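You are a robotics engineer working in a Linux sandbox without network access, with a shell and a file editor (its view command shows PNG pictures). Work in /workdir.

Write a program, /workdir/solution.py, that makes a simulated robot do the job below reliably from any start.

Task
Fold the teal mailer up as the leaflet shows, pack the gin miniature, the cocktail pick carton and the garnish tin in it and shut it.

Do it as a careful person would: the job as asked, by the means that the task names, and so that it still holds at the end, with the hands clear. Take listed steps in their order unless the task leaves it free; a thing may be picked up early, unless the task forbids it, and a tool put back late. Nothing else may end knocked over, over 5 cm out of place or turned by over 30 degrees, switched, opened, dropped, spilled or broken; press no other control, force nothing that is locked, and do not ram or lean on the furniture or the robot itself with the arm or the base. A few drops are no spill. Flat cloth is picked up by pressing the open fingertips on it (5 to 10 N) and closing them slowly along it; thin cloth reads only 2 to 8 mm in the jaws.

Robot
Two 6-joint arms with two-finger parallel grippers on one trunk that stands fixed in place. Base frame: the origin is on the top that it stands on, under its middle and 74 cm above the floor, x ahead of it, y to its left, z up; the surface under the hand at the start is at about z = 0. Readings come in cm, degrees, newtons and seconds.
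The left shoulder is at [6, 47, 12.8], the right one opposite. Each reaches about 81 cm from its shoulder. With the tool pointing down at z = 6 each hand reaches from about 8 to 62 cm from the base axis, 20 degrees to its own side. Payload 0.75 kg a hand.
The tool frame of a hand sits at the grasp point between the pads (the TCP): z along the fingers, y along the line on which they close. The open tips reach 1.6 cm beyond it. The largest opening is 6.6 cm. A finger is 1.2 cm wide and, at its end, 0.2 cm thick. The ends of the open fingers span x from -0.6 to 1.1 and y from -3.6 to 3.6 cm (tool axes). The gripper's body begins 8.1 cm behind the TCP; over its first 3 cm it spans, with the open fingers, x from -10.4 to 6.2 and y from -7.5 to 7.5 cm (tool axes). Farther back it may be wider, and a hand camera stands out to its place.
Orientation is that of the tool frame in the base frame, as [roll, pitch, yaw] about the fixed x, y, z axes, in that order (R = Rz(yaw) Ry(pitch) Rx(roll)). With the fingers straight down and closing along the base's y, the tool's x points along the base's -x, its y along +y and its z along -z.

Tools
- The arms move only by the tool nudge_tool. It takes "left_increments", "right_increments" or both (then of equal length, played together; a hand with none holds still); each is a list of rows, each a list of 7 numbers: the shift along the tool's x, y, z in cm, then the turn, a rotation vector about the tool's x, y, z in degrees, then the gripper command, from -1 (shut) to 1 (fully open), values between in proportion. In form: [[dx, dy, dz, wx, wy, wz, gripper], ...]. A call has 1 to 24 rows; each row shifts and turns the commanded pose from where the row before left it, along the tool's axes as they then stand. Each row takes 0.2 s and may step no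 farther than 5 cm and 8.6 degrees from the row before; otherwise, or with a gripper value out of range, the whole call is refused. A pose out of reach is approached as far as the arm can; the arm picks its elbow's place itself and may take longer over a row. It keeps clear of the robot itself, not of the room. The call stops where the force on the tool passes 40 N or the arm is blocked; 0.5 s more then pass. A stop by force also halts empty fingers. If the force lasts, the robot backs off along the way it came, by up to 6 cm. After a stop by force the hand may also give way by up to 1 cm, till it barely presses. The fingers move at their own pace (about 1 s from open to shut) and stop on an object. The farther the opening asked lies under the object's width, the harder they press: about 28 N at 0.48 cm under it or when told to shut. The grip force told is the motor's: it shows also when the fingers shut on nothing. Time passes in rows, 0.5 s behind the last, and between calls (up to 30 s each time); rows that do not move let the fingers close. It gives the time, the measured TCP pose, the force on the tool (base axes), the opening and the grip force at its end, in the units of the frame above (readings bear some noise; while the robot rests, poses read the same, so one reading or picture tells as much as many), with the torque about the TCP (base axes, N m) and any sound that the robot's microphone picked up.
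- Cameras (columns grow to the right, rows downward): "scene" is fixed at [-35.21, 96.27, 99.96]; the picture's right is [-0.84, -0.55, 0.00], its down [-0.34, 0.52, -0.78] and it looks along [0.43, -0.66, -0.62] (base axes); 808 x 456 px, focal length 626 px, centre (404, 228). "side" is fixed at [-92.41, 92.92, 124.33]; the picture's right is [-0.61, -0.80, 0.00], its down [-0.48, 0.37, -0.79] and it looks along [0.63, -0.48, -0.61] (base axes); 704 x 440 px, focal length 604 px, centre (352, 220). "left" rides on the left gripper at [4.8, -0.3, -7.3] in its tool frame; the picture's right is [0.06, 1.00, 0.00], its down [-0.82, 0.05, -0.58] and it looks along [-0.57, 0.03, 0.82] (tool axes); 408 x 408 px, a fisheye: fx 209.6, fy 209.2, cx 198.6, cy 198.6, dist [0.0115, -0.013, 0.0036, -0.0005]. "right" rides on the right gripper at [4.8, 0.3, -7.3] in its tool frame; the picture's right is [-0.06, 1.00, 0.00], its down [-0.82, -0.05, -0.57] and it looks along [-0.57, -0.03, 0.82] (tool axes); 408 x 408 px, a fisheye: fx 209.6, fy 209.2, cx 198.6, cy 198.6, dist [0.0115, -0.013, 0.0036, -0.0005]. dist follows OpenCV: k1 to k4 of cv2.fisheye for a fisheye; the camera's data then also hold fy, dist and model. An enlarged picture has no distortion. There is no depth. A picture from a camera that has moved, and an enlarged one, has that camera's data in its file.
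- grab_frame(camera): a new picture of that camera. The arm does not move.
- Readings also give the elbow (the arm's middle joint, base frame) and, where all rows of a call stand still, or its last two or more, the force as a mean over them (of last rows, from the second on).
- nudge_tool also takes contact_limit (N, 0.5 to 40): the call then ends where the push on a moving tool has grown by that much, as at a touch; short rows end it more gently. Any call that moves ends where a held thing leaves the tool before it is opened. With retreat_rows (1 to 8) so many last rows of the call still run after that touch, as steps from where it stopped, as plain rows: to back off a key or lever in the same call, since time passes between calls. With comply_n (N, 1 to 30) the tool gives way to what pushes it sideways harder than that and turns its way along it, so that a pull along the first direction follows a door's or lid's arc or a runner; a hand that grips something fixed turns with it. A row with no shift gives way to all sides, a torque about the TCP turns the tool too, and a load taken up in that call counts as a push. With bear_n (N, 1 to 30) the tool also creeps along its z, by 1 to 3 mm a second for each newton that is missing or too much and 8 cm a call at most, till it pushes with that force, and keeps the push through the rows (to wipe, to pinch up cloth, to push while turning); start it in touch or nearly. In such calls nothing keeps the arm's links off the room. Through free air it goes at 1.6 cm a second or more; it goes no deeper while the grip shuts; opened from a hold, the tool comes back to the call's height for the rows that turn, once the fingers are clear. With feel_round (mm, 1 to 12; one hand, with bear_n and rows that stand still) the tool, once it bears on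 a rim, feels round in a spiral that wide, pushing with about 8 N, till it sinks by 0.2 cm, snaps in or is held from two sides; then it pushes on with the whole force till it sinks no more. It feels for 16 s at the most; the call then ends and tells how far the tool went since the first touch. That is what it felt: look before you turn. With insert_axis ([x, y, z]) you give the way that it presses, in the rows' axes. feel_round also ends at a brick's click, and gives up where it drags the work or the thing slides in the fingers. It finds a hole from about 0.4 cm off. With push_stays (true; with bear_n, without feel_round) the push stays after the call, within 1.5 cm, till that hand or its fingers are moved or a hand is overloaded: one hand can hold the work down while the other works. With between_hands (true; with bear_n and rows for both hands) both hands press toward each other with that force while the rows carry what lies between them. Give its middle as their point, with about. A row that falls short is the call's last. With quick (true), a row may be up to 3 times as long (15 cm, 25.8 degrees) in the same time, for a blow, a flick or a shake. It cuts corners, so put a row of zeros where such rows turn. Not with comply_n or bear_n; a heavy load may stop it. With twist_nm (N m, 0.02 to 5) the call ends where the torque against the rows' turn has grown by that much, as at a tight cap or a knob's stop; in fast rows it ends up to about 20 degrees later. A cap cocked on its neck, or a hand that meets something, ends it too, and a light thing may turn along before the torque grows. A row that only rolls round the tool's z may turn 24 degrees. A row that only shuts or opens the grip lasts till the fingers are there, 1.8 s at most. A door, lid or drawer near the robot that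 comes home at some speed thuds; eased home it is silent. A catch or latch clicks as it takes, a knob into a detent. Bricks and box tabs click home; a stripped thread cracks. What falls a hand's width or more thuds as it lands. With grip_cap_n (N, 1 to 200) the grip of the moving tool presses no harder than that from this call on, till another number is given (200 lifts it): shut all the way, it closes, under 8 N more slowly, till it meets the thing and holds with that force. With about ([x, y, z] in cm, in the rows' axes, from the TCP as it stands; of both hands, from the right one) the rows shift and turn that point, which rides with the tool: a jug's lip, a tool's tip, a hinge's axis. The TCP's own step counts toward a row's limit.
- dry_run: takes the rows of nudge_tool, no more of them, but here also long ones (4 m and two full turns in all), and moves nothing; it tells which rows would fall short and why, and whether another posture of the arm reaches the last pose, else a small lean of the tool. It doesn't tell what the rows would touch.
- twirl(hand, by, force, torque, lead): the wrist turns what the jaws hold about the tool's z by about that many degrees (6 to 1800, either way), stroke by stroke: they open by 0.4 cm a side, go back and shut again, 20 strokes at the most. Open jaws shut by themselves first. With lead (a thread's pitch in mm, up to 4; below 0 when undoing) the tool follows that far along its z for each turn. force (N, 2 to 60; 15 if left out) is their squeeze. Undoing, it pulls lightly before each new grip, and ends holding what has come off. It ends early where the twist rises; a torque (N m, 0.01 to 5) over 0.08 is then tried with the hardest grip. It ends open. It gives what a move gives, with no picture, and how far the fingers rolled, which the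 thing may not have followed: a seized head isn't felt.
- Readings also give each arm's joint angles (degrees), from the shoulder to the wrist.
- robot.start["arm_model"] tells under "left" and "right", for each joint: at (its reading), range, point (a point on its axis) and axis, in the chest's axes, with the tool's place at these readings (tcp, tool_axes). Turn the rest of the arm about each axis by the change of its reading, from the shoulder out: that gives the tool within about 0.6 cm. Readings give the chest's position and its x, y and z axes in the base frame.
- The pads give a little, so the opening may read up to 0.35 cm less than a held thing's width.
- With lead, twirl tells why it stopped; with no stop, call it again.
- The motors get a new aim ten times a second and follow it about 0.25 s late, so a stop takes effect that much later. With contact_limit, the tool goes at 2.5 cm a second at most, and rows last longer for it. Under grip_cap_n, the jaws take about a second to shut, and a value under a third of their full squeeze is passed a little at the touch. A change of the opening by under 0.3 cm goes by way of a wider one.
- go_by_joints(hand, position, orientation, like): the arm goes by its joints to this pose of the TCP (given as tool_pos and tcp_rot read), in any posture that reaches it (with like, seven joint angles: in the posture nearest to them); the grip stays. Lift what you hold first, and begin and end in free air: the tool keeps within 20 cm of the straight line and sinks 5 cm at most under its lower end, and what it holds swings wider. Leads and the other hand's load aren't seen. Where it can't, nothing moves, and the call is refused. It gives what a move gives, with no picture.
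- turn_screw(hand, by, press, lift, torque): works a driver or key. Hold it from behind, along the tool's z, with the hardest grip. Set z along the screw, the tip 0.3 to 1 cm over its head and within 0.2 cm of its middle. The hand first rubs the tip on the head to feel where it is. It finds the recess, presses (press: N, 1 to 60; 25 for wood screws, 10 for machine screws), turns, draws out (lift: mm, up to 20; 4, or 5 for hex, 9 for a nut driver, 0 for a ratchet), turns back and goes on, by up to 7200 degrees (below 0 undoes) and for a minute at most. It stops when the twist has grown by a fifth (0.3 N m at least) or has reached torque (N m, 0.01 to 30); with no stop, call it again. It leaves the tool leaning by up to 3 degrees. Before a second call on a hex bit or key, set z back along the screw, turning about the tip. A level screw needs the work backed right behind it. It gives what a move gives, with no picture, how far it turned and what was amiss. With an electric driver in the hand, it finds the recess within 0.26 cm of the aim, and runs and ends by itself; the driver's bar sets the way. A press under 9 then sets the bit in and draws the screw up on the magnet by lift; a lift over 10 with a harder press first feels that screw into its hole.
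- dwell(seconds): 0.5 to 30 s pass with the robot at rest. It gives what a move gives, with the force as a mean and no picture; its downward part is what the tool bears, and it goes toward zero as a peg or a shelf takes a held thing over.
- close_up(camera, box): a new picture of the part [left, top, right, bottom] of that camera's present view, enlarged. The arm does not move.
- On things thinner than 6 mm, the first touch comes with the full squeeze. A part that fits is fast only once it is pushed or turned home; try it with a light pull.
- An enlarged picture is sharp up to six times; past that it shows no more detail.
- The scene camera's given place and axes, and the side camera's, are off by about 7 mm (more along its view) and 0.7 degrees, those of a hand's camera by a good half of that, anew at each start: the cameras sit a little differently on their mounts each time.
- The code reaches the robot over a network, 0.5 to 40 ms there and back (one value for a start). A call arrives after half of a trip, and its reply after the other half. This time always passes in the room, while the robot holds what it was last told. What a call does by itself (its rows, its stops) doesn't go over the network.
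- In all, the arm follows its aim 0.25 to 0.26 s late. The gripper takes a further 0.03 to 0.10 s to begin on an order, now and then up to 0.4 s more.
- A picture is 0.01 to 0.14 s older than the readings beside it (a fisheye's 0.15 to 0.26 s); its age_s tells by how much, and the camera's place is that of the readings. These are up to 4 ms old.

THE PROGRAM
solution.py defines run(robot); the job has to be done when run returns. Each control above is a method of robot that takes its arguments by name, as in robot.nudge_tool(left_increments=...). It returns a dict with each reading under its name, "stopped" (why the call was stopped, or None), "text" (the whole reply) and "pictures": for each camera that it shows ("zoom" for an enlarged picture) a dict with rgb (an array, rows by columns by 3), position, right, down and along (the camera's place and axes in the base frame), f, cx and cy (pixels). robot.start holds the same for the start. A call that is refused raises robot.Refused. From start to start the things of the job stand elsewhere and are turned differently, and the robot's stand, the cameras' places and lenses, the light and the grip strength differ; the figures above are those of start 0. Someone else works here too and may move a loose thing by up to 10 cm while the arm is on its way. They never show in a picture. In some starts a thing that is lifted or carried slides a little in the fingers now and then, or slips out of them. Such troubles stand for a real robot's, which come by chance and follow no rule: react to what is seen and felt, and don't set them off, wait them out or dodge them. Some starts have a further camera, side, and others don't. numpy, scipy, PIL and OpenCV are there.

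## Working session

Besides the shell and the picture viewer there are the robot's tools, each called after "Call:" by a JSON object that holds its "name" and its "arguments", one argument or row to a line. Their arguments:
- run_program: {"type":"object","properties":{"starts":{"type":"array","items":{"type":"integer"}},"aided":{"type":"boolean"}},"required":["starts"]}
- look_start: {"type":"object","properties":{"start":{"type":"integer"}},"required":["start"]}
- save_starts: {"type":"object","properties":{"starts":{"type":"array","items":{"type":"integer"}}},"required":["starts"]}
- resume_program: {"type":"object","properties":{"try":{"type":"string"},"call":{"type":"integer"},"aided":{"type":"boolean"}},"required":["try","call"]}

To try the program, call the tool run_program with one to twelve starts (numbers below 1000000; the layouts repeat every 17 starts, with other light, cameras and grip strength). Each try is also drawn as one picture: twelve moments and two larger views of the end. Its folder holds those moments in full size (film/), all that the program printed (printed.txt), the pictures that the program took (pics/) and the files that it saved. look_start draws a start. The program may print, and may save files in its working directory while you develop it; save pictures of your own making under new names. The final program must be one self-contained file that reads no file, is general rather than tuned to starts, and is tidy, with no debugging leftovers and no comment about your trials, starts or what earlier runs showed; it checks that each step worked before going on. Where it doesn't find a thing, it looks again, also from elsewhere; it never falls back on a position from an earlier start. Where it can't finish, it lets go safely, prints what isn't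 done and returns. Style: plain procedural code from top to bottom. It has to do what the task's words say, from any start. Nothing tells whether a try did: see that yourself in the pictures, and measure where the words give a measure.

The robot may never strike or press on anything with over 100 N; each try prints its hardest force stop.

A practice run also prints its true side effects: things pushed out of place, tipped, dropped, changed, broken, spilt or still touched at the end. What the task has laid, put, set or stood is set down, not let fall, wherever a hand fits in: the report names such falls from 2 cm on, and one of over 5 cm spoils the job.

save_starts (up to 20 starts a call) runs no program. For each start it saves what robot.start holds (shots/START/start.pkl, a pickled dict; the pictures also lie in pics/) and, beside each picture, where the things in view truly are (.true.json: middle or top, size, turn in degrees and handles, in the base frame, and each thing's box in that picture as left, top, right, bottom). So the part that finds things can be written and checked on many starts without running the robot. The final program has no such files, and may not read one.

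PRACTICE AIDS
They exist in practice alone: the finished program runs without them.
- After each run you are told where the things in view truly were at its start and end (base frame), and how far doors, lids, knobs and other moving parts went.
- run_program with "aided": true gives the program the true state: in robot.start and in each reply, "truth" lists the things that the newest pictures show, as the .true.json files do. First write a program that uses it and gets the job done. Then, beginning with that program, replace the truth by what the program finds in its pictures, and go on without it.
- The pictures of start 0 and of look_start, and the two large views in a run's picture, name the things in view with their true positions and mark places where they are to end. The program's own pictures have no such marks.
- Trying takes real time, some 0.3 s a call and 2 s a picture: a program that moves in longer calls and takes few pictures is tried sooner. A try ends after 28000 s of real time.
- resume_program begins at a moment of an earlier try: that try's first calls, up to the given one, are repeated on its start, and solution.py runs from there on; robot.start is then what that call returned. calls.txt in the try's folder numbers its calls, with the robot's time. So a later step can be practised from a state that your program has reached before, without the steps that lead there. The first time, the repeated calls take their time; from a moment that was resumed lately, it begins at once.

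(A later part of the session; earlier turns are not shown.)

Call:
{"name": "run_program", "arguments": {
  "starts": [3,4,9,12,14,15],
  "aided": true
}}

```text
start 3: the program ran to its end; ended at 563 s after 361 calls; force stops 0; side effects: none; picture: runs/060_start3/film.png
truly, at the start (base frame, cm): teal mailer middle [25.8, 7.5, 0.1], turned 99.0 degrees; gin miniature middle [4.6, -26.3, 1.0], turned 116.0 degrees; teal mailer inside top [25.4, 7.5, 0.2], turned 99.0 degrees; cocktail pick carton middle [12.7, 31.3, 0.9], turned -95.0 degrees; garnish tin middle [26.5, 34.9, 0.9], turned -164.0 degrees; teal mailer left outer wall middle [27.5, -3.7, 0.1], turned to -0.0 degrees (shut 90.0, open 0.0); teal mailer left front ear middle [35.2, -1.8, 0.1], turned to -0.0 degrees (shut 90.0, open 0.0); teal mailer left wall top middle [27.9, -6.6, 0.1], turned to 0.0 degrees (shut 90.0, open 0.0); teal mailer front wall middle [33.7, 8.7, 0.1], turned to 0.0 degrees (shut 90.0, open 0.0); teal mailer left inner wall middle [28.3, -9.4, 0.1], turned to 0.0 degrees (shut 90.0, open 0.0); teal mailer left back ear middle [19.6, -4.2, 0.1], turned to 0.0 degrees (shut 90.0, open 0.0); teal mailer back wall middle [17.8, 6.3, 0.1], turned to -0.0 degrees (shut 90.0, open 0.0); teal mailer left lid wing middle [11.3, -4.5, 0.1], turned to 0.0 degrees (shut 90.0, open 0.0); teal mailer right front ear middle [32.0, 19.3, 0.1], turned to -0.0 degrees (shut 90.0, open 0.0); teal mailer right outer wall middle [24.1, 18.7, 0.1], turned to -0.0 degrees (shut 90.0, open 0.0); teal mailer lid middle [10.0, 5.1, 0.1], turned to -0.0 degrees (shut 90.0, open 0.0)
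truly, at the end (base frame, cm): teal mailer middle [26.5, 0.0, 0.1], turned 92.0 degrees; gin miniature middle [4.6, -26.3, 1.0], turned 116.0 degrees; teal mailer inside top [26.1, -0.1, 0.2], turned 92.0 degrees; cocktail pick carton middle [12.7, 31.3, 0.9], turned -95.0 degrees; garnish tin middle [26.5, 34.9, 0.9], turned -164.0 degrees; teal mailer left inner wall middle [26.8, -12.1, 4.5], turned to 30.0 degrees (shut 90.0, open 0.0); teal mailer left lid wing middle [15.3, -10.0, 7.3], turned to -23.6 degrees (shut 90.0, open 0.0); teal mailer right lid wing middle [15.0, 9.4, 7.7], turned to -7.3 degrees (shut 90.0, open 0.0); teal mailer left wall top middle [26.9, -13.7, 2.1], turned to 77.8 degrees (shut 90.0, open 0.0); teal mailer right inner wall middle [26.0, 17.1, 0.3], turned to 1.1 degrees (shut 90.0, open 0.0); teal mailer left back ear middle [23.2, -8.2, 3.0], turned to 95.8 degrees (shut 90.0, open 0.0); teal mailer left outer wall middle [26.8, -11.2, 1.0], turned to 19.3 degrees (shut 90.0, open 0.0); teal mailer right wall top middle [26.1, 14.2, 0.2], turned to 1.1 degrees (shut 90.0, open 0.0); teal mailer left front ear middle [29.8, -8.1, 2.7], turned to 95.4 degrees (shut 90.0, open 0.0); teal mailer right back ear middle [22.7, 7.8, 3.0], turned to 98.7 degrees (shut 90.0, open 0.0); teal mailer right outer wall middle [26.2, 11.3, 0.1], turned to 0.5 degrees (shut 90.0, open 0.0)
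truly, parts that move: teal mailer left outer wall turns from 90 (shut) to 0 (open) degrees: -0 at the start, -0 to 90.6 on the way, 19.3 at the end; teal mailer left front ear turns from 90 (shut) to 0 (open) degrees: -0 at the start, -77.9 to 171.6 on the way, 95.4 at the end; teal mailer left wall top turns from 90 (shut) to 0 (open) degrees: 0 at the start, -0.1 to 130.2 on the way, 77.8 at the end; teal mailer front wall turns from 90 (shut) to 0 (open) degrees: 0 at the start, 0 to 163.4 on the way, 89.4 at the end; teal mailer left inner wall turns from 90 (shut) to 0 (open) degrees: 0 at the start, 0 to 107.7 on the way, 30 at the end; teal mailer left back ear turns from 90 (shut) to 0 (open) degrees: 0 at the start, -40.4 to 165.4 on the way, 95.8 at the end; teal mailer back wall turns from 90 (shut) to 0 (open) degrees: -0 at the start, -0.1 to 164.3 on the way, 79.9 at the end; teal mailer left lid wing turns from 90 (shut) to 0 (open) degrees: 0 at the start, -23.8 to 0.6 on the way, -23.6 at the end
GiveUp('an inner side wall could not be folded') ['fold_tray', 'persist']

start 4: the program ran to its end; ended at 274 s after 207 calls; force stops 0; side effects: none; picture: runs/060_start4/film.png
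truly, at the start (base frame, cm): teal mailer middle [31.5, 5.6, 0.1], turned 90.0 degrees; gin miniature middle [30.1, -28.4, 1.0], turned 151.0 degrees; teal mailer inside top [31.1, 5.6, 0.2], turned 90.0 degrees; cocktail pick carton middle [35.3, 27.5, 1.0], turned -45.0 degrees; garnish tin middle [7.7, 33.7, 0.9], turned -108.0 degrees; teal mailer left outer wall middle [31.5, -5.7, 0.1], turned to -0.0 degrees (shut 90.0, open 0.0); teal mailer left back ear middle [23.6, -5.0, 0.1], turned to 0.0 degrees (shut 90.0, open 0.0); teal mailer left wall top middle [31.4, -8.6, 0.1], turned to 0.0 degrees (shut 90.0, open 0.0); teal mailer back wall middle [23.5, 5.7, 0.1], turned to -0.0 degrees (shut 90.0, open 0.0); teal mailer left inner wall middle [31.4, -11.5, 0.1], turned to 0.0 degrees (shut 90.0, open 0.0); teal mailer left front ear middle [39.3, -5.1, 0.1], turned to -0.0 degrees (shut 90.0, open 0.0); teal mailer front wall middle [39.6, 5.5, 0.1], turned to 0.0 degrees (shut 90.0, open 0.0); teal mailer left lid wing middle [15.3, -4.0, 0.1], turned to 0.0 degrees (shut 90.0, open 0.0); teal mailer lid middle [15.6, 5.7, 0.1], turned to -0.0 degrees (shut 90.0, open 0.0); teal mailer right inner wall middle [31.7, 22.7, 0.1], turned to -0.0 degrees (shut 90.0, open 0.0); teal mailer right back ear middle [23.7, 16.3, 0.1], turned to 0.0 degrees (shut 90.0, open 0.0)
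truly, at the end (base frame, cm): teal mailer middle [33.5, 10.5, 0.1], turned 91.0 degrees; gin miniature middle [29.3, -30.2, 1.0], turned 121.0 degrees; teal mailer inside top [33.1, 10.5, 0.2], turned 91.0 degrees; cocktail pick carton middle [33.5, 35.8, 0.9], turned -15.0 degrees; garnish tin middle [7.7, 33.7, 0.9], turned -108.0 degrees; teal mailer right back ear middle [25.5, 21.0, 0.1], turned to 0.1 degrees (shut 90.0, open 0.0); teal mailer right inner wall middle [33.3, 27.6, 0.1], turned to 0.0 degrees (shut 90.0, open 0.0); teal mailer right wall top middle [33.3, 24.7, 0.1], turned to -0.0 degrees (shut 90.0, open 0.0); teal mailer right lid wing middle [17.2, 20.0, 0.1], turned to 0.0 degrees (shut 90.0, open 0.0); teal mailer right outer wall middle [33.4, 21.8, 0.1], turned to 0.0 degrees (shut 90.0, open 0.0); teal mailer right front ear middle [40.0, 20.6, 2.8], turned to -41.1 degrees (shut 90.0, open 0.0); teal mailer back wall middle [25.5, 10.4, 0.1], turned to 0.0 degrees (shut 90.0, open 0.0); teal mailer lid middle [17.5, 10.3, 0.1], turned to -0.0 degrees (shut 90.0, open 0.0); teal mailer front wall middle [38.6, 10.5, 2.8], turned to 95.8 degrees (shut 90.0, open 0.0); teal mailer tuck flap middle [9.9, 10.2, 0.1], turned to -0.0 degrees (shut 90.0, open 0.0); teal mailer left inner wall middle [33.7, -6.7, 0.1], turned to 0.2 degrees (shut 90.0, open 0.0)
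truly, parts that move: teal mailer left outer wall turns from 90 (shut) to 0 (open) degrees: -0 at the start, -0 to -0 on the way, 0 at the end; teal mailer left back ear turns from 90 (shut) to 0 (open) degrees: 0 at the start, 0 to 0.1 on the way, 0.1 at the end; teal mailer left wall top turns from 90 (shut) to 0 (open) degrees: 0 at the start, -0.2 to 0 on the way, -0.2 at the end; teal mailer back wall turns from 90 (shut) to 0 (open) degrees: -0 at the start, -0 to -0 on the way, 0 at the end; teal mailer left inner wall turns from 90 (shut) to 0 (open) degrees: 0 at the start, 0 to 0.3 on the way, 0.2 at the end; teal mailer left front ear turns from 90 (shut) to 0 (open) degrees: -0 at the start, -75.4 to -0 on the way, -41.1 at the end; teal mailer front wall turns from 90 (shut) to 0 (open) degrees: 0 at the start, 0 to 162.6 on the way, 95.8 at the end; teal mailer left lid wing turns from 90 (shut) to 0 (open) degrees: 0 at the start, 0 to 0 on the way, 0 at the end
GiveUp('the back wall could not be folded') ['fold_tray', 'persist']

start 9: the program ran to its end; ended at 711 s after 473 calls; force stops 6, the hardest at 46 N; side effects: none; picture: runs/060_start9/film.png
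truly, at the start (base frame, cm): teal mailer middle [23.1, -0.4, 0.1], turned 117.0 degrees; gin miniature middle [18.9, -25.9, 1.0], turned -165.0 degrees; teal mailer inside top [22.7, -0.6, 0.2], turned 117.0 degrees; cocktail pick carton middle [1.8, 19.8, 0.9], turned 39.0 degrees; garnish tin middle [16.2, 33.3, 0.9], turned 33.0 degrees; teal mailer front wall middle [30.2, 3.3, 0.1], turned to 0.0 degrees (shut 90.0, open 0.0); teal mailer left front ear middle [35.0, -6.3, 0.1], turned to -0.0 degrees (shut 90.0, open 0.0); teal mailer left outer wall middle [28.2, -10.5, 0.1], turned to -0.0 degrees (shut 90.0, open 0.0); teal mailer left wall top middle [29.5, -13.1, 0.1], turned to 0.0 degrees (shut 90.0, open 0.0); teal mailer back wall middle [15.9, -4.0, 0.1], turned to -0.0 degrees (shut 90.0, open 0.0); teal mailer left back ear middle [20.9, -13.5, 0.1], turned to 0.0 degrees (shut 90.0, open 0.0); teal mailer left inner wall middle [30.8, -15.6, 0.1], turned to 0.0 degrees (shut 90.0, open 0.0); teal mailer right front ear middle [25.3, 12.7, 0.1], turned to -0.0 degrees (shut 90.0, open 0.0); teal mailer right outer wall middle [18.0, 9.7, 0.1], turned to -0.0 degrees (shut 90.0, open 0.0); teal mailer right wall top middle [16.6, 12.3, 0.1], turned to 0.0 degrees (shut 90.0, open 0.0); teal mailer right back ear middle [11.2, 5.6, 0.1], turned to 0.0 degrees (shut 90.0, open 0.0)
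truly, at the end (base frame, cm): teal mailer middle [25.4, -0.6, 0.1], turned 90.0 degrees; gin miniature middle [15.2, -30.0, 1.0], turned -135.0 degrees; teal mailer inside top [25.0, -0.6, 0.2], turned 90.0 degrees; cocktail pick carton middle [1.5, 22.1, 0.9], turned 9.0 degrees; garnish tin middle [16.2, 33.3, 0.9], turned 33.0 degrees; teal mailer right inner wall middle [25.4, 9.7, 7.0], turned to 6.8 degrees (shut 90.0, open 0.0); teal mailer left lid wing middle [15.3, -10.4, 8.4], turned to -4.4 degrees (shut 90.0, open 0.0); teal mailer right lid wing middle [15.0, 9.0, 8.0], turned to -18.1 degrees (shut 90.0, open 0.0); teal mailer right wall top middle [25.4, 11.2, 4.5], turned to 64.0 degrees (shut 90.0, open 0.0); teal mailer left inner wall middle [25.4, -17.7, 0.3], turned to 1.1 degrees (shut 90.0, open 0.0); teal mailer left wall top middle [25.4, -14.8, 0.2], turned to 1.1 degrees (shut 90.0, open 0.0); teal mailer right outer wall middle [25.4, 9.7, 2.2], turned to 51.3 degrees (shut 90.0, open 0.0); teal mailer left back ear middle [22.3, -8.6, 2.7], turned to 98.0 degrees (shut 90.0, open 0.0); teal mailer right back ear middle [22.2, 7.4, 2.7], turned to 97.6 degrees (shut 90.0, open 0.0); teal mailer left front ear middle [28.4, -8.7, 2.6], turned to 95.4 degrees (shut 90.0, open 0.0); teal mailer left outer wall middle [25.4, -11.9, 0.1], turned to 0.5 degrees (shut 90.0, open 0.0)
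truly, parts that move: teal mailer front wall turns from 90 (shut) to 0 (open) degrees: 0 at the start, 0 to 163.1 on the way, 90.3 at the end; teal mailer left front ear turns from 90 (shut) to 0 (open) degrees: -0 at the start, -77.1 to 170.8 on the way, 95.4 at the end; teal mailer left outer wall turns from 90 (shut) to 0 (open) degrees: -0 at the start, -0 to 4.8 on the way, 0.5 at the end; teal mailer left wall top turns from 90 (shut) to 0 (open) degrees: 0 at the start, -0.2 to 2.1 on the way, 1.1 at the end; teal mailer back wall turns from 90 (shut) to 0 (open) degrees: -0 at the start, -0 to 167.1 on the way, 88.1 at the end; teal mailer left back ear turns from 90 (shut) to 0 (open) degrees: 0 at the start, -80.7 to 168.1 on the way, 98 at the end; teal mailer left inner wall turns from 90 (shut) to 0 (open) degrees: 0 at the start, 0 to 1.3 on the way, 1.1 at the end; teal mailer right front ear turns from 90 (shut) to 0 (open) degrees: -0 at the start, -77.1 to 172 on the way, 96.5 at the end
GiveUp('an inner side wall could not be folded') ['fold_tray', 'persist']

start 12: the program ran to its end; ended at 965 s after 660 calls; force stops 1, the hardest at 40 N; side effects: none; picture: runs/060_start12/film.png
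truly, at the start (base frame, cm): teal mailer middle [18.4, -3.7, 0.1], turned 109.0 degrees; gin miniature middle [4.1, -30.8, 1.0], turned -63.0 degrees; teal mailer inside top [18.0, -3.8, 0.2], turned 109.0 degrees; cocktail pick carton middle [25.3, 19.9, 0.9], turned 121.0 degrees; garnish tin middle [7.9, 32.2, 0.9], turned -118.0 degrees; teal mailer left front ear middle [29.3, -11.3, 0.1], turned to -0.0 degrees (shut 90.0, open 0.0); teal mailer front wall middle [26.0, -1.1, 0.1], turned to 0.0 degrees (shut 90.0, open 0.0); teal mailer left outer wall middle [22.0, -14.4, 0.1], turned to -0.0 degrees (shut 90.0, open 0.0); teal mailer left wall top middle [23.0, -17.2, 0.1], turned to 0.0 degrees (shut 90.0, open 0.0); teal mailer left inner wall middle [23.9, -19.9, 0.1], turned to 0.0 degrees (shut 90.0, open 0.0); teal mailer right front ear middle [22.4, 8.9, 0.1], turned to -0.0 degrees (shut 90.0, open 0.0); teal mailer left back ear middle [14.3, -16.3, 0.1], turned to 0.0 degrees (shut 90.0, open 0.0); teal mailer back wall middle [10.8, -6.3, 0.1], turned to -0.0 degrees (shut 90.0, open 0.0); teal mailer right inner wall middle [12.9, 12.5, 0.1], turned to 0.0 degrees (shut 90.0, open 0.0); teal mailer right wall top middle [13.8, 9.8, 0.1], turned to 0.0 degrees (shut 90.0, open 0.0); teal mailer right outer wall middle [14.8, 7.0, 0.1], turned to -0.0 degrees (shut 90.0, open 0.0)
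truly, at the end (base frame, cm): teal mailer middle [25.8, 1.1, 0.1], turned 89.0 degrees; cocktail pick carton middle [25.6, 4.2, 1.1], turned 179.0 degrees; garnish tin middle [25.6, 3.9, 2.8], turned -62.0 degrees; teal mailer right wall top middle [26.0, 9.5, 5.5], turned to 88.4 degrees (shut 90.0, open 0.0); teal mailer left wall top middle [25.6, -7.3, 5.5], turned to 89.1 degrees (shut 90.0, open 0.0); teal mailer right outer wall middle [26.0, 9.7, 2.8], turned to 89.5 degrees (shut 90.0, open 0.0); teal mailer right lid wing middle [25.4, 8.7, 3.3], turned to 94.1 degrees (shut 90.0, open 0.0); teal mailer right inner wall middle [26.0, 9.2, 2.9], turned to 90.8 degrees (shut 90.0, open 0.0); teal mailer left outer wall middle [25.6, -7.5, 2.8], turned to 89.5 degrees (shut 90.0, open 0.0); teal mailer left back ear middle [22.3, -7.2, 2.9], turned to 89.6 degrees (shut 90.0, open 0.0); teal mailer left inner wall middle [25.6, -7.0, 2.9], turned to 90.2 degrees (shut 90.0, open 0.0); teal mailer left front ear middle [28.6, -7.3, 2.7], turned to 89.5 degrees (shut 90.0, open 0.0); teal mailer lid middle [25.1, 1.1, 5.3], turned to 98.2 degrees (shut 90.0, open 0.0); teal mailer back wall middle [20.1, 1.3, 2.8], turned to 84.0 degrees (shut 90.0, open 0.0); teal mailer tuck flap middle [30.6, 1.0, 2.7], turned to 80.6 degrees (shut 90.0, open 0.0); teal mailer front wall middle [31.1, 1.0, 2.8], turned to 89.8 degrees (shut 90.0, open 0.0)
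truly, parts that move: teal mailer left front ear turns from 90 (shut) to 0 (open) degrees: -0 at the start, -69.4 to 170.4 on the way, 89.5 at the end; teal mailer front wall turns from 90 (shut) to 0 (open) degrees: 0 at the start, 0 to 160.6 on the way, 89.8 at the end; teal mailer left outer wall turns from 90 (shut) to 0 (open) degrees: -0 at the start, -0.1 to 90.5 on the way, 89.5 at the end; teal mailer left wall top turns from 90 (shut) to 0 (open) degrees: 0 at the start, -0.2 to 92.2 on the way, 89.1 at the end; teal mailer left inner wall turns from 90 (shut) to 0 (open) degrees: 0 at the start, 0 to 107.5 on the way, 90.2 at the end; teal mailer right front ear turns from 90 (shut) to 0 (open) degrees: -0 at the start, -69.4 to 171.3 on the way, 89.5 at the end; teal mailer left back ear turns from 90 (shut) to 0 (open) degrees: 0 at the start, -69.9 to 168 on the way, 89.6 at the end; teal mailer back wall turns from 90 (shut) to 0 (open) degrees: -0 at the start, -0.6 to 167.3 on the way, 84 at the end

start 14: the program ran to its end; ended at 897 s after 591 calls; force stops 0; side effects: none; picture: runs/060_start14/film.png
truly, at the start (base frame, cm): teal mailer middle [24.7, 5.0, 0.1], turned 60.0 degrees; gin miniature middle [17.7, -25.8, 1.0], turned 13.0 degrees; teal mailer inside top [24.4, 5.2, 0.2], turned 60.0 degrees; cocktail pick carton middle [27.1, 38.0, 0.9], turned -133.0 degrees; garnish tin middle [13.5, 35.1, 0.9], turned -170.0 degrees; teal mailer front wall middle [31.7, 1.0, 0.1], turned to 0.0 degrees (shut 90.0, open 0.0); teal mailer left front ear middle [26.2, -8.2, 0.1], turned to -0.0 degrees (shut 90.0, open 0.0); teal mailer left outer wall middle [19.0, -4.7, 0.1], turned to -0.0 degrees (shut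 90.0, open 0.0); teal mailer right front ear middle [36.9, 10.3, 0.1], turned to -0.0 degrees (shut 90.0, open 0.0); teal mailer right outer wall middle [30.4, 14.8, 0.1], turned to -0.0 degrees (shut 90.0, open 0.0); teal mailer back wall middle [17.8, 9.1, 0.1], turned to -0.0 degrees (shut 90.0, open 0.0); teal mailer left wall top middle [17.6, -7.3, 0.1], turned to 0.0 degrees (shut 90.0, open 0.0); teal mailer right wall top middle [31.9, 17.3, 0.1], turned to 0.0 degrees (shut 90.0, open 0.0); teal mailer left back ear middle [12.5, -0.2, 0.1], turned to 0.0 degrees (shut 90.0, open 0.0); teal mailer left inner wall middle [16.1, -9.8, 0.1], turned to 0.0 degrees (shut 90.0, open 0.0); teal mailer right back ear middle [23.3, 18.2, 0.1], turned to 0.0 degrees (shut 90.0, open 0.0)
truly, at the end (base frame, cm): teal mailer middle [27.0, 0.0, 0.1], turned 91.0 degrees; cocktail pick carton middle [26.8, 3.2, 1.1], turned 1.0 degrees; garnish tin middle [26.4, 3.0, 2.8], turned -110.0 degrees; teal mailer left wall top middle [27.2, -8.4, 5.5], turned to 88.2 degrees (shut 90.0, open 0.0); teal mailer right wall top middle [26.9, 8.4, 5.5], turned to 88.3 degrees (shut 90.0, open 0.0); teal mailer left outer wall middle [27.2, -8.6, 2.8], turned to 89.5 degrees (shut 90.0, open 0.0); teal mailer left inner wall middle [27.2, -8.1, 2.9], turned to 91.0 degrees (shut 90.0, open 0.0); teal mailer right outer wall middle [26.9, 8.6, 2.8], turned to 89.5 degrees (shut 90.0, open 0.0); teal mailer left front ear middle [30.2, -8.3, 2.6], turned to 89.5 degrees (shut 90.0, open 0.0); teal mailer right inner wall middle [26.9, 8.1, 2.9], turned to 90.9 degrees (shut 90.0, open 0.0); teal mailer lid middle [26.7, 0.0, 5.3], turned to 94.9 degrees (shut 90.0, open 0.0);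 teal mailer tuck flap middle [32.0, 0.1, 2.7], turned to 84.2 degrees (shut 90.0, open 0.0); teal mailer front wall middle [32.4, 0.1, 2.8], turned to 90.0 degrees (shut 90.0, open 0.0)
truly, parts that move: teal mailer front wall turns from 90 (shut) to 0 (open) degrees: 0 at the start, 0 to 163.3 on the way, 90 at the end; teal mailer left front ear turns from 90 (shut) to 0 (open) degrees: -0 at the start, -77.8 to 172 on the way, 89.5 at the end; teal mailer left outer wall turns from 90 (shut) to 0 (open) degrees: -0 at the start, -0 to 90.6 on the way, 89.5 at the end; teal mailer right front ear turns from 90 (shut) to 0 (open) degrees: -0 at the start, -77.8 to 171.3 on the way, 89.5 at the end; teal mailer right outer wall turns from 90 (shut) to 0 (open) degrees: -0 at the start, -0 to 90.6 on the way, 89.5 at the end; teal mailer back wall turns from 90 (shut) to 0 (open) degrees: -0 at the start, -0.1 to 167.9 on the way, 87.3 at the end; teal mailer left wall top turns from 90 (shut) to 0 (open) degrees: 0 at the start, -0.3 to 94.1 on the way, 88.2 at the end; teal mailer right wall top turns from 90 (shut) to 0 (open) degrees: 0 at the start, -0.2 to 93.8 on the way, 88.3 at the end

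start 15: the program ran to its end; ended at 1165 s after 786 calls; force stops 2, the hardest at 40 N; side effects: none; picture: runs/060_start15/film.png
truly, at the start (base frame, cm): teal mailer middle [22.6, 25.1, 0.1], turned 93.0 degrees; gin miniature middle [24.6, -23.8, 1.0], turned 168.0 degrees; teal mailer inside top [22.2, 25.1, 0.2], turned 93.0 degrees; cocktail pick carton middle [12.7, 60.5, 0.9], turned -68.0 degrees; garnish tin middle [25.6, 55.1, 0.9], turned 76.0 degrees; teal mailer right front ear middle [29.9, 36.2, 0.1], turned to -0.0 degrees (shut 90.0, open 0.0); teal mailer right outer wall middle [22.0, 36.4, 0.1], turned to -0.0 degrees (shut 90.0, open 0.0); teal mailer right wall top middle [21.8, 39.3, 0.1], turned to 0.0 degrees (shut 90.0, open 0.0); teal mailer front wall middle [30.6, 25.5, 0.1], turned to 0.0 degrees (shut 90.0, open 0.0); teal mailer right inner wall middle [21.7, 42.2, 0.1], turned to 0.0 degrees (shut 90.0, open 0.0); teal mailer right back ear middle [14.2, 35.3, 0.1], turned to 0.0 degrees (shut 90.0, open 0.0); teal mailer back wall middle [14.6, 24.6, 0.1], turned to -0.0 degrees (shut 90.0, open 0.0); teal mailer left front ear middle [31.1, 14.9, 0.1], turned to -0.0 degrees (shut 90.0, open 0.0); teal mailer left outer wall middle [23.3, 13.8, 0.1], turned to -0.0 degrees (shut 90.0, open 0.0); teal mailer right lid wing middle [6.0, 33.9, 0.1], turned to 0.0 degrees (shut 90.0, open 0.0); teal mailer left wall top middle [23.4, 10.9, 0.1], turned to 0.0 degrees (shut 90.0, open 0.0)
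truly, at the end (base frame, cm): teal mailer middle [25.5, -0.2, 0.1], turned 90.0 degrees; gin miniature middle [25.2, -3.0, 1.2], turned 91.0 degrees; teal mailer inside top [25.1, -0.2, 0.2], turned 90.0 degrees; cocktail pick carton middle [22.5, 50.2, 0.9], turned -72.0 degrees; garnish tin middle [25.8, 55.1, 0.9], turned 77.0 degrees; teal mailer left wall top middle [25.5, -8.6, 5.5], turned to 88.1 degrees (shut 90.0, open 0.0); teal mailer left lid wing middle [14.2, -9.8, 5.6], turned to -23.5 degrees (shut 90.0, open 0.0); teal mailer left outer wall middle [25.5, -8.8, 2.8], turned to 89.5 degrees (shut 90.0, open 0.0); teal mailer left back ear middle [22.2, -8.6, 2.8], turned to 89.7 degrees (shut 90.0, open 0.0); teal mailer left inner wall middle [25.5, -8.3, 2.9], turned to 91.1 degrees (shut 90.0, open 0.0); teal mailer right wall top middle [25.5, 8.2, 5.5], turned to 88.3 degrees (shut 90.0, open 0.0); teal mailer right outer wall middle [25.5, 8.4, 2.8], turned to 89.5 degrees (shut 90.0, open 0.0); teal mailer right inner wall middle [25.5, 7.9, 2.9], turned to 90.9 degrees (shut 90.0, open 0.0); teal mailer right lid wing middle [14.3, 9.5, 6.2], turned to -3.8 degrees (shut 90.0, open 0.0); teal mailer lid middle [14.5, -0.2, 6.3], turned to -76.4 degrees (shut 90.0, open 0.0); teal mailer tuck flap middle [7.2, -0.2, 8.1], turned to 14.9 degrees (shut 90.0, open 0.0)
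truly, parts that move: teal mailer right front ear turns from 90 (shut) to 0 (open) degrees: -0 at the start, -75.9 to 172 on the way, 89.5 at the end; teal mailer right outer wall turns from 90 (shut) to 0 (open) degrees: -0 at the start, -0.1 to 90.5 on the way, 89.5 at the end; teal mailer right wall top turns from 90 (shut) to 0 (open) degrees: 0 at the start, 0 to 90.3 on the way, 88.3 at the end; teal mailer front wall turns from 90 (shut) to 0 (open) degrees: 0 at the start, 0 to 162.8 on the way, 90.3 at the end; teal mailer right inner wall turns from 90 (shut) to 0 (open) degrees: 0 at the start, -0.2 to 100 on the way, 90.9 at the end; teal mailer right back ear turns from 90 (shut) to 0 (open) degrees: 0 at the start, -81.9 to 168.9 on the way, 89.5 at the end; teal mailer back wall turns from 90 (shut) to 0 (open) degrees: -0 at the start, -0.3 to 168 on the way, 85.5 at the end; teal mailer left front ear turns from 90 (shut) to 0 (open) degrees: -0 at the start, -75.9 to 172 on the way, 89.9 at the end
GiveUp('the cocktail pick carton could not be picked up') ['pack_all', 'pack', 'pick']
```

```bash
cd /workdir; cat > dev/sum.sh <<'EOF'
#!/bin/bash
# sum.sh run-prefix : failures and failed checks
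for d in /workdir/runs/$1*; do echo "== $(basename $d): $(grep -c STEP $d/log.txt) steps; $(tail -1 $d/log.txt | cut -c1-100)"; grep -E "FAILED|check \{|search|missed|blocked|meet" $d/log.txt | sed -E 's/\{[^}]*\}/{..}/' | cut -c1-${W:-170} | head -${N:-10}; done
EOF
chmod +x dev/sum.sh; N=7 dev/sum.sh 060; grep -h " gap" runs/060*/log.txt | awk '{printf "%s ",$2}'; echo; grep -h "  wing" runs/060*/log.txt | cut -c1-130
```

```text
== 060_start12: 19 steps; END #660 t=964 B=84 L=98 lw=90 rw=94 M[25.8, 1.1, 0.1]y89t0
  FAILED 65 a hand met something in its way ['lift_front_edge:1151', 'place_blank:1137', 'slide_mailer:1100', 'play:608']  M[19.2, -3.7, 0.1]y106t0
  search 496 659 97 1658 1658 [ 18.56  -3.94 105.37] 496
check {..} #81 t=106  M[19.0, -3.7, 0.1]y106t0
  search 495 663 101 1655 1655 [ 18.51  -3.98 105.38] 495
  FAILED 292 the left arm finds no posture for the next move ['click_tabs:1426', 'approach:1124', 'choose:1978', 'choose:702'] F=90 B=86 lfe=95 lbe=98 lo=1 lt=1 li=1 rfe=
  search 485 378 37 1021 1021 [24.7  -0.31 87.96] 485
  search 462 371 44 1007 1007 [24.64 -0.33 88.25] 462
== 060_start14: 18 steps; END #591 t=897 B=87 L=95 T=84 M[27.0, 0.0, 0.1]y91t0
  FAILED 257 the right arm finds no posture for the next move ['click_tabs:1426', 'approach:1124', 'choose:1978', 'choose:702'] F=90 B=87 lfe=90 lt=81 li=98 lw=-10 rfe=95
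  search 112 207 62 804 819 [25.35  0.18 88.46] 110
  FAILED 331 the left arm finds no posture for the next move ['click_tabs:1426', 'approach:1124', 'choose:1978', 'choose:702'] F=90 B=87 lfe=90 lbe=89 lo=90 lt=88 li=91 r
  search 130 149 58 533 534 [25.36  0.15 88.26] 130
  search 126 154 58 540 541 [25.4   0.6  88.22] 127
  search 52 116 80 303 301 [25.39  0.6  87.51] 61
  search 92 171 34 523 523 [25.47  0.57 88.19] 92
== 060_start15: 24 steps; 
   71 left hand out of reach, approached as far as the arm can: row 2 (row 2: the arm would meet the robot's body; short by 0.4 cm and 0.0 degrees)
   72 left hand out of reach, approached as far as the arm can: row 1 (row 1: the arm would meet the robot's body; short by 0.5 cm and 0.0 degrees)
  FAILED 74 the left arm finds no clear way ['lift_front_edge:1151', 'place_blank:1138', 'travel:762']  M[22.9, 23.5, 0.1]y92t0
  search 38 233 863 -3032 574 [19.03 13.58 45.17] 79
  search 53 599 100 684 1612 [23.1  23.06 91.64] 390
check {..} #91 t=118  M[22.9, 23.5, 0.1]y92t0
   98 left hand out of reach, approached as far as the arm can: row 9 (row 9: the arm would meet the robot's body; short by 2.7 cm and 1.0 degrees)
== 060_start3: 13 steps; 
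  FAILED 99 the front wall was missed ['fold_back:1274', 'take_front_wall:1220'] F=91 lfe=-43 rfe=-43 M[28.3, 3.6, 0.1]y92t0
  search 210 487 138 506 507 [28.32  3.06 91.5 ] 210
check {..} #116 t=167 F=91 lfe=-43 rfe=-43 M[28.3, 3.6, 0.1]y92t0
check {..} #261 t=418 F=90 B=82 lfe=90 lt=46 li=56 lw=-24 rfe=96 rbe=99 ro=1 rt=1 ri=1 M[25.6, 0.2, 0.1]y91t0
check {..} #292 t=462 F=90 B=80 lfe=108 lbe=96 li=51 lw=-24 rfe=96 rbe=99 rt=1 ri=1 M[26.2, 0.0, 0.1]y93t0
check {..} #321 t=505 F=90 B=80 lfe=94 lbe=93 li=29 lw=-24 rfe=96 rbe=99 rt=1 ri=1 M[26.4, -0.1, 0.1]y92t0
check {..} #351 t=548 F=90 B=80 lfe=95 lbe=96 li=30 lw=-24 rfe=96 rbe=99 rt=1 ri=1 M[26.5, 0.0, 0.1]y92t0
== 060_start4: 6 steps; 
  FAILED 126 the right arm finds no posture for the next move ['fold_back:1274', 'take_front_wall:1215', 'approach:1124', 'choose:1978'] F=96 lfe=-41 rfe=-41 M[33.5, 10.5
  search 217 487 165 712 721 [34.04 10.94 90.59] 216
check {..} #143 t=200 F=96 lfe=-41 rfe=-41 M[33.5, 10.5, 0.1]y91t0
  FAILED 150 the right arm finds no posture for the next move ['fold_back:1274', 'take_front_wall:1215', 'approach:1124', 'choose:1978'] F=96 rfe=-41 M[33.5, 10.5, 0.1]y9
  search 195 487 164 712 711 [34.11 10.97 90.72] 193
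check {..} #162 t=221 F=96 lfe=-41 rfe=-41 M[33.5, 10.5, 0.1]y91t0
  FAILED 169 the right arm finds no posture for the next move ['fold_back:1274', 'take_front_wall:1215', 'approach:1124', 'choose:1978'] F=96 rfe=-41 M[33.5, 10.5, 0.1]y9
== 060_start9: 15 steps; 
  FAILED 84 a hand met something in its way ['lift_front_edge:1151', 'place_blank:1137', 'slide_mailer:1100', 'play:608']  M[24.7, -1.8, 0.1]y110t0
check {..} #97 t=129  M[24.8, -1.7, 0.1]y110t0
  FAILED 107 a hand met something in its way ['lift_front_edge:1151', 'place_blank:1137', 'slide_mailer:1100', 'play:608']  M[25.2, -2.2, 0.1]y108t0
check {..} #120 t=163  M[24.8, -2.1, 0.1]y109t0
  FAILED 271 a hand met something in its way ['fold_back_ear:1347', 'play:608'] F=92 B=82 lfe=96 lbe=98 rbe=-39 rw=-8 M[25.2, -1.8, 0.1]y97t0
check {..} #285 t=432 F=91 B=82 L=-58 T=2 lw=-4 rfe=-42 rbe=-45 rw=-5 M[25.0, -1.0, 0.1]y92t0
check {..} #357 t=549 F=90 B=85 lfe=95 lbe=98 lo=1 lt=1 li=1 rfe=89 rt=49 ri=56 rw=-18 M[25.2, -0.2, 0.1]y91t0
0.09 0.43 0.08 0.09 0.08 0.12 0.13 0.11 0.15 0.1 0.09 0.43 0.09 0.08 0.07 0.07 0.09 0.1 0.1 0.14 0.1 0.09 0.06 0.07 0.04 0.12 0.08 0.06 0.11 0.33 0.08 0.11 0.09 0.11 0.07 0.07 0.07 0.09 0.11 0.1 0.08 0.08 0.09 
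  wing [16.6, -9.2, 4.4] F=86 lfe=-36 rfe=-36 ro=2 M[32.6, 0.7, 3.6]y91t11
  wing [16.4, 9.1, 4.5] F=86 lfe=-43 lo=2 rfe=-43 M[32.5, -0.8, 3.8]y90t12
  wing [16.0, 8.2, 4.0] F=87 lfe=-42 lo=2 rfe=-42 rbe=1 rt=1 rw=1 M[32.3, -1.2, 3.2]y91t10
  wing [15.5, 9.7, 4.5] F=87 lfe=-43 lo=2 rfe=-43 M[31.8, 0.3, 3.7]y91t12
  wing [15.3, -10.0, 4.3] F=86 lfe=-42 rfe=-42 ro=2 M[31.4, -0.2, 3.6]y90t11
```

```bash
cd /workdir; ls; wc -l src/*.py; ls runs | tail -20
```

```text
__pycache__
dev
pics
runs
shots
solution.py
src
src_bak1
start0
  152 src/a_base.py
  353 src/b_cam.py
  300 src/c_move.py
  133 src/d_survey.py
  102 src/d_things.py
  105 src/dbg.py
  395 src/e_fold.py
  213 src/f_pack.py
  147 src/g_lid.py
  108 src/h_run.py
 2008 total
049_start6
050_start6
051_start6
052_start6
053_start6
054_start6
055_start6
056_start11
056_start3
056_start4
056_start9
057_start11
058_start0
059_start0
060_start12
060_start14
060_start15
060_start3
060_start4
060_start9
```

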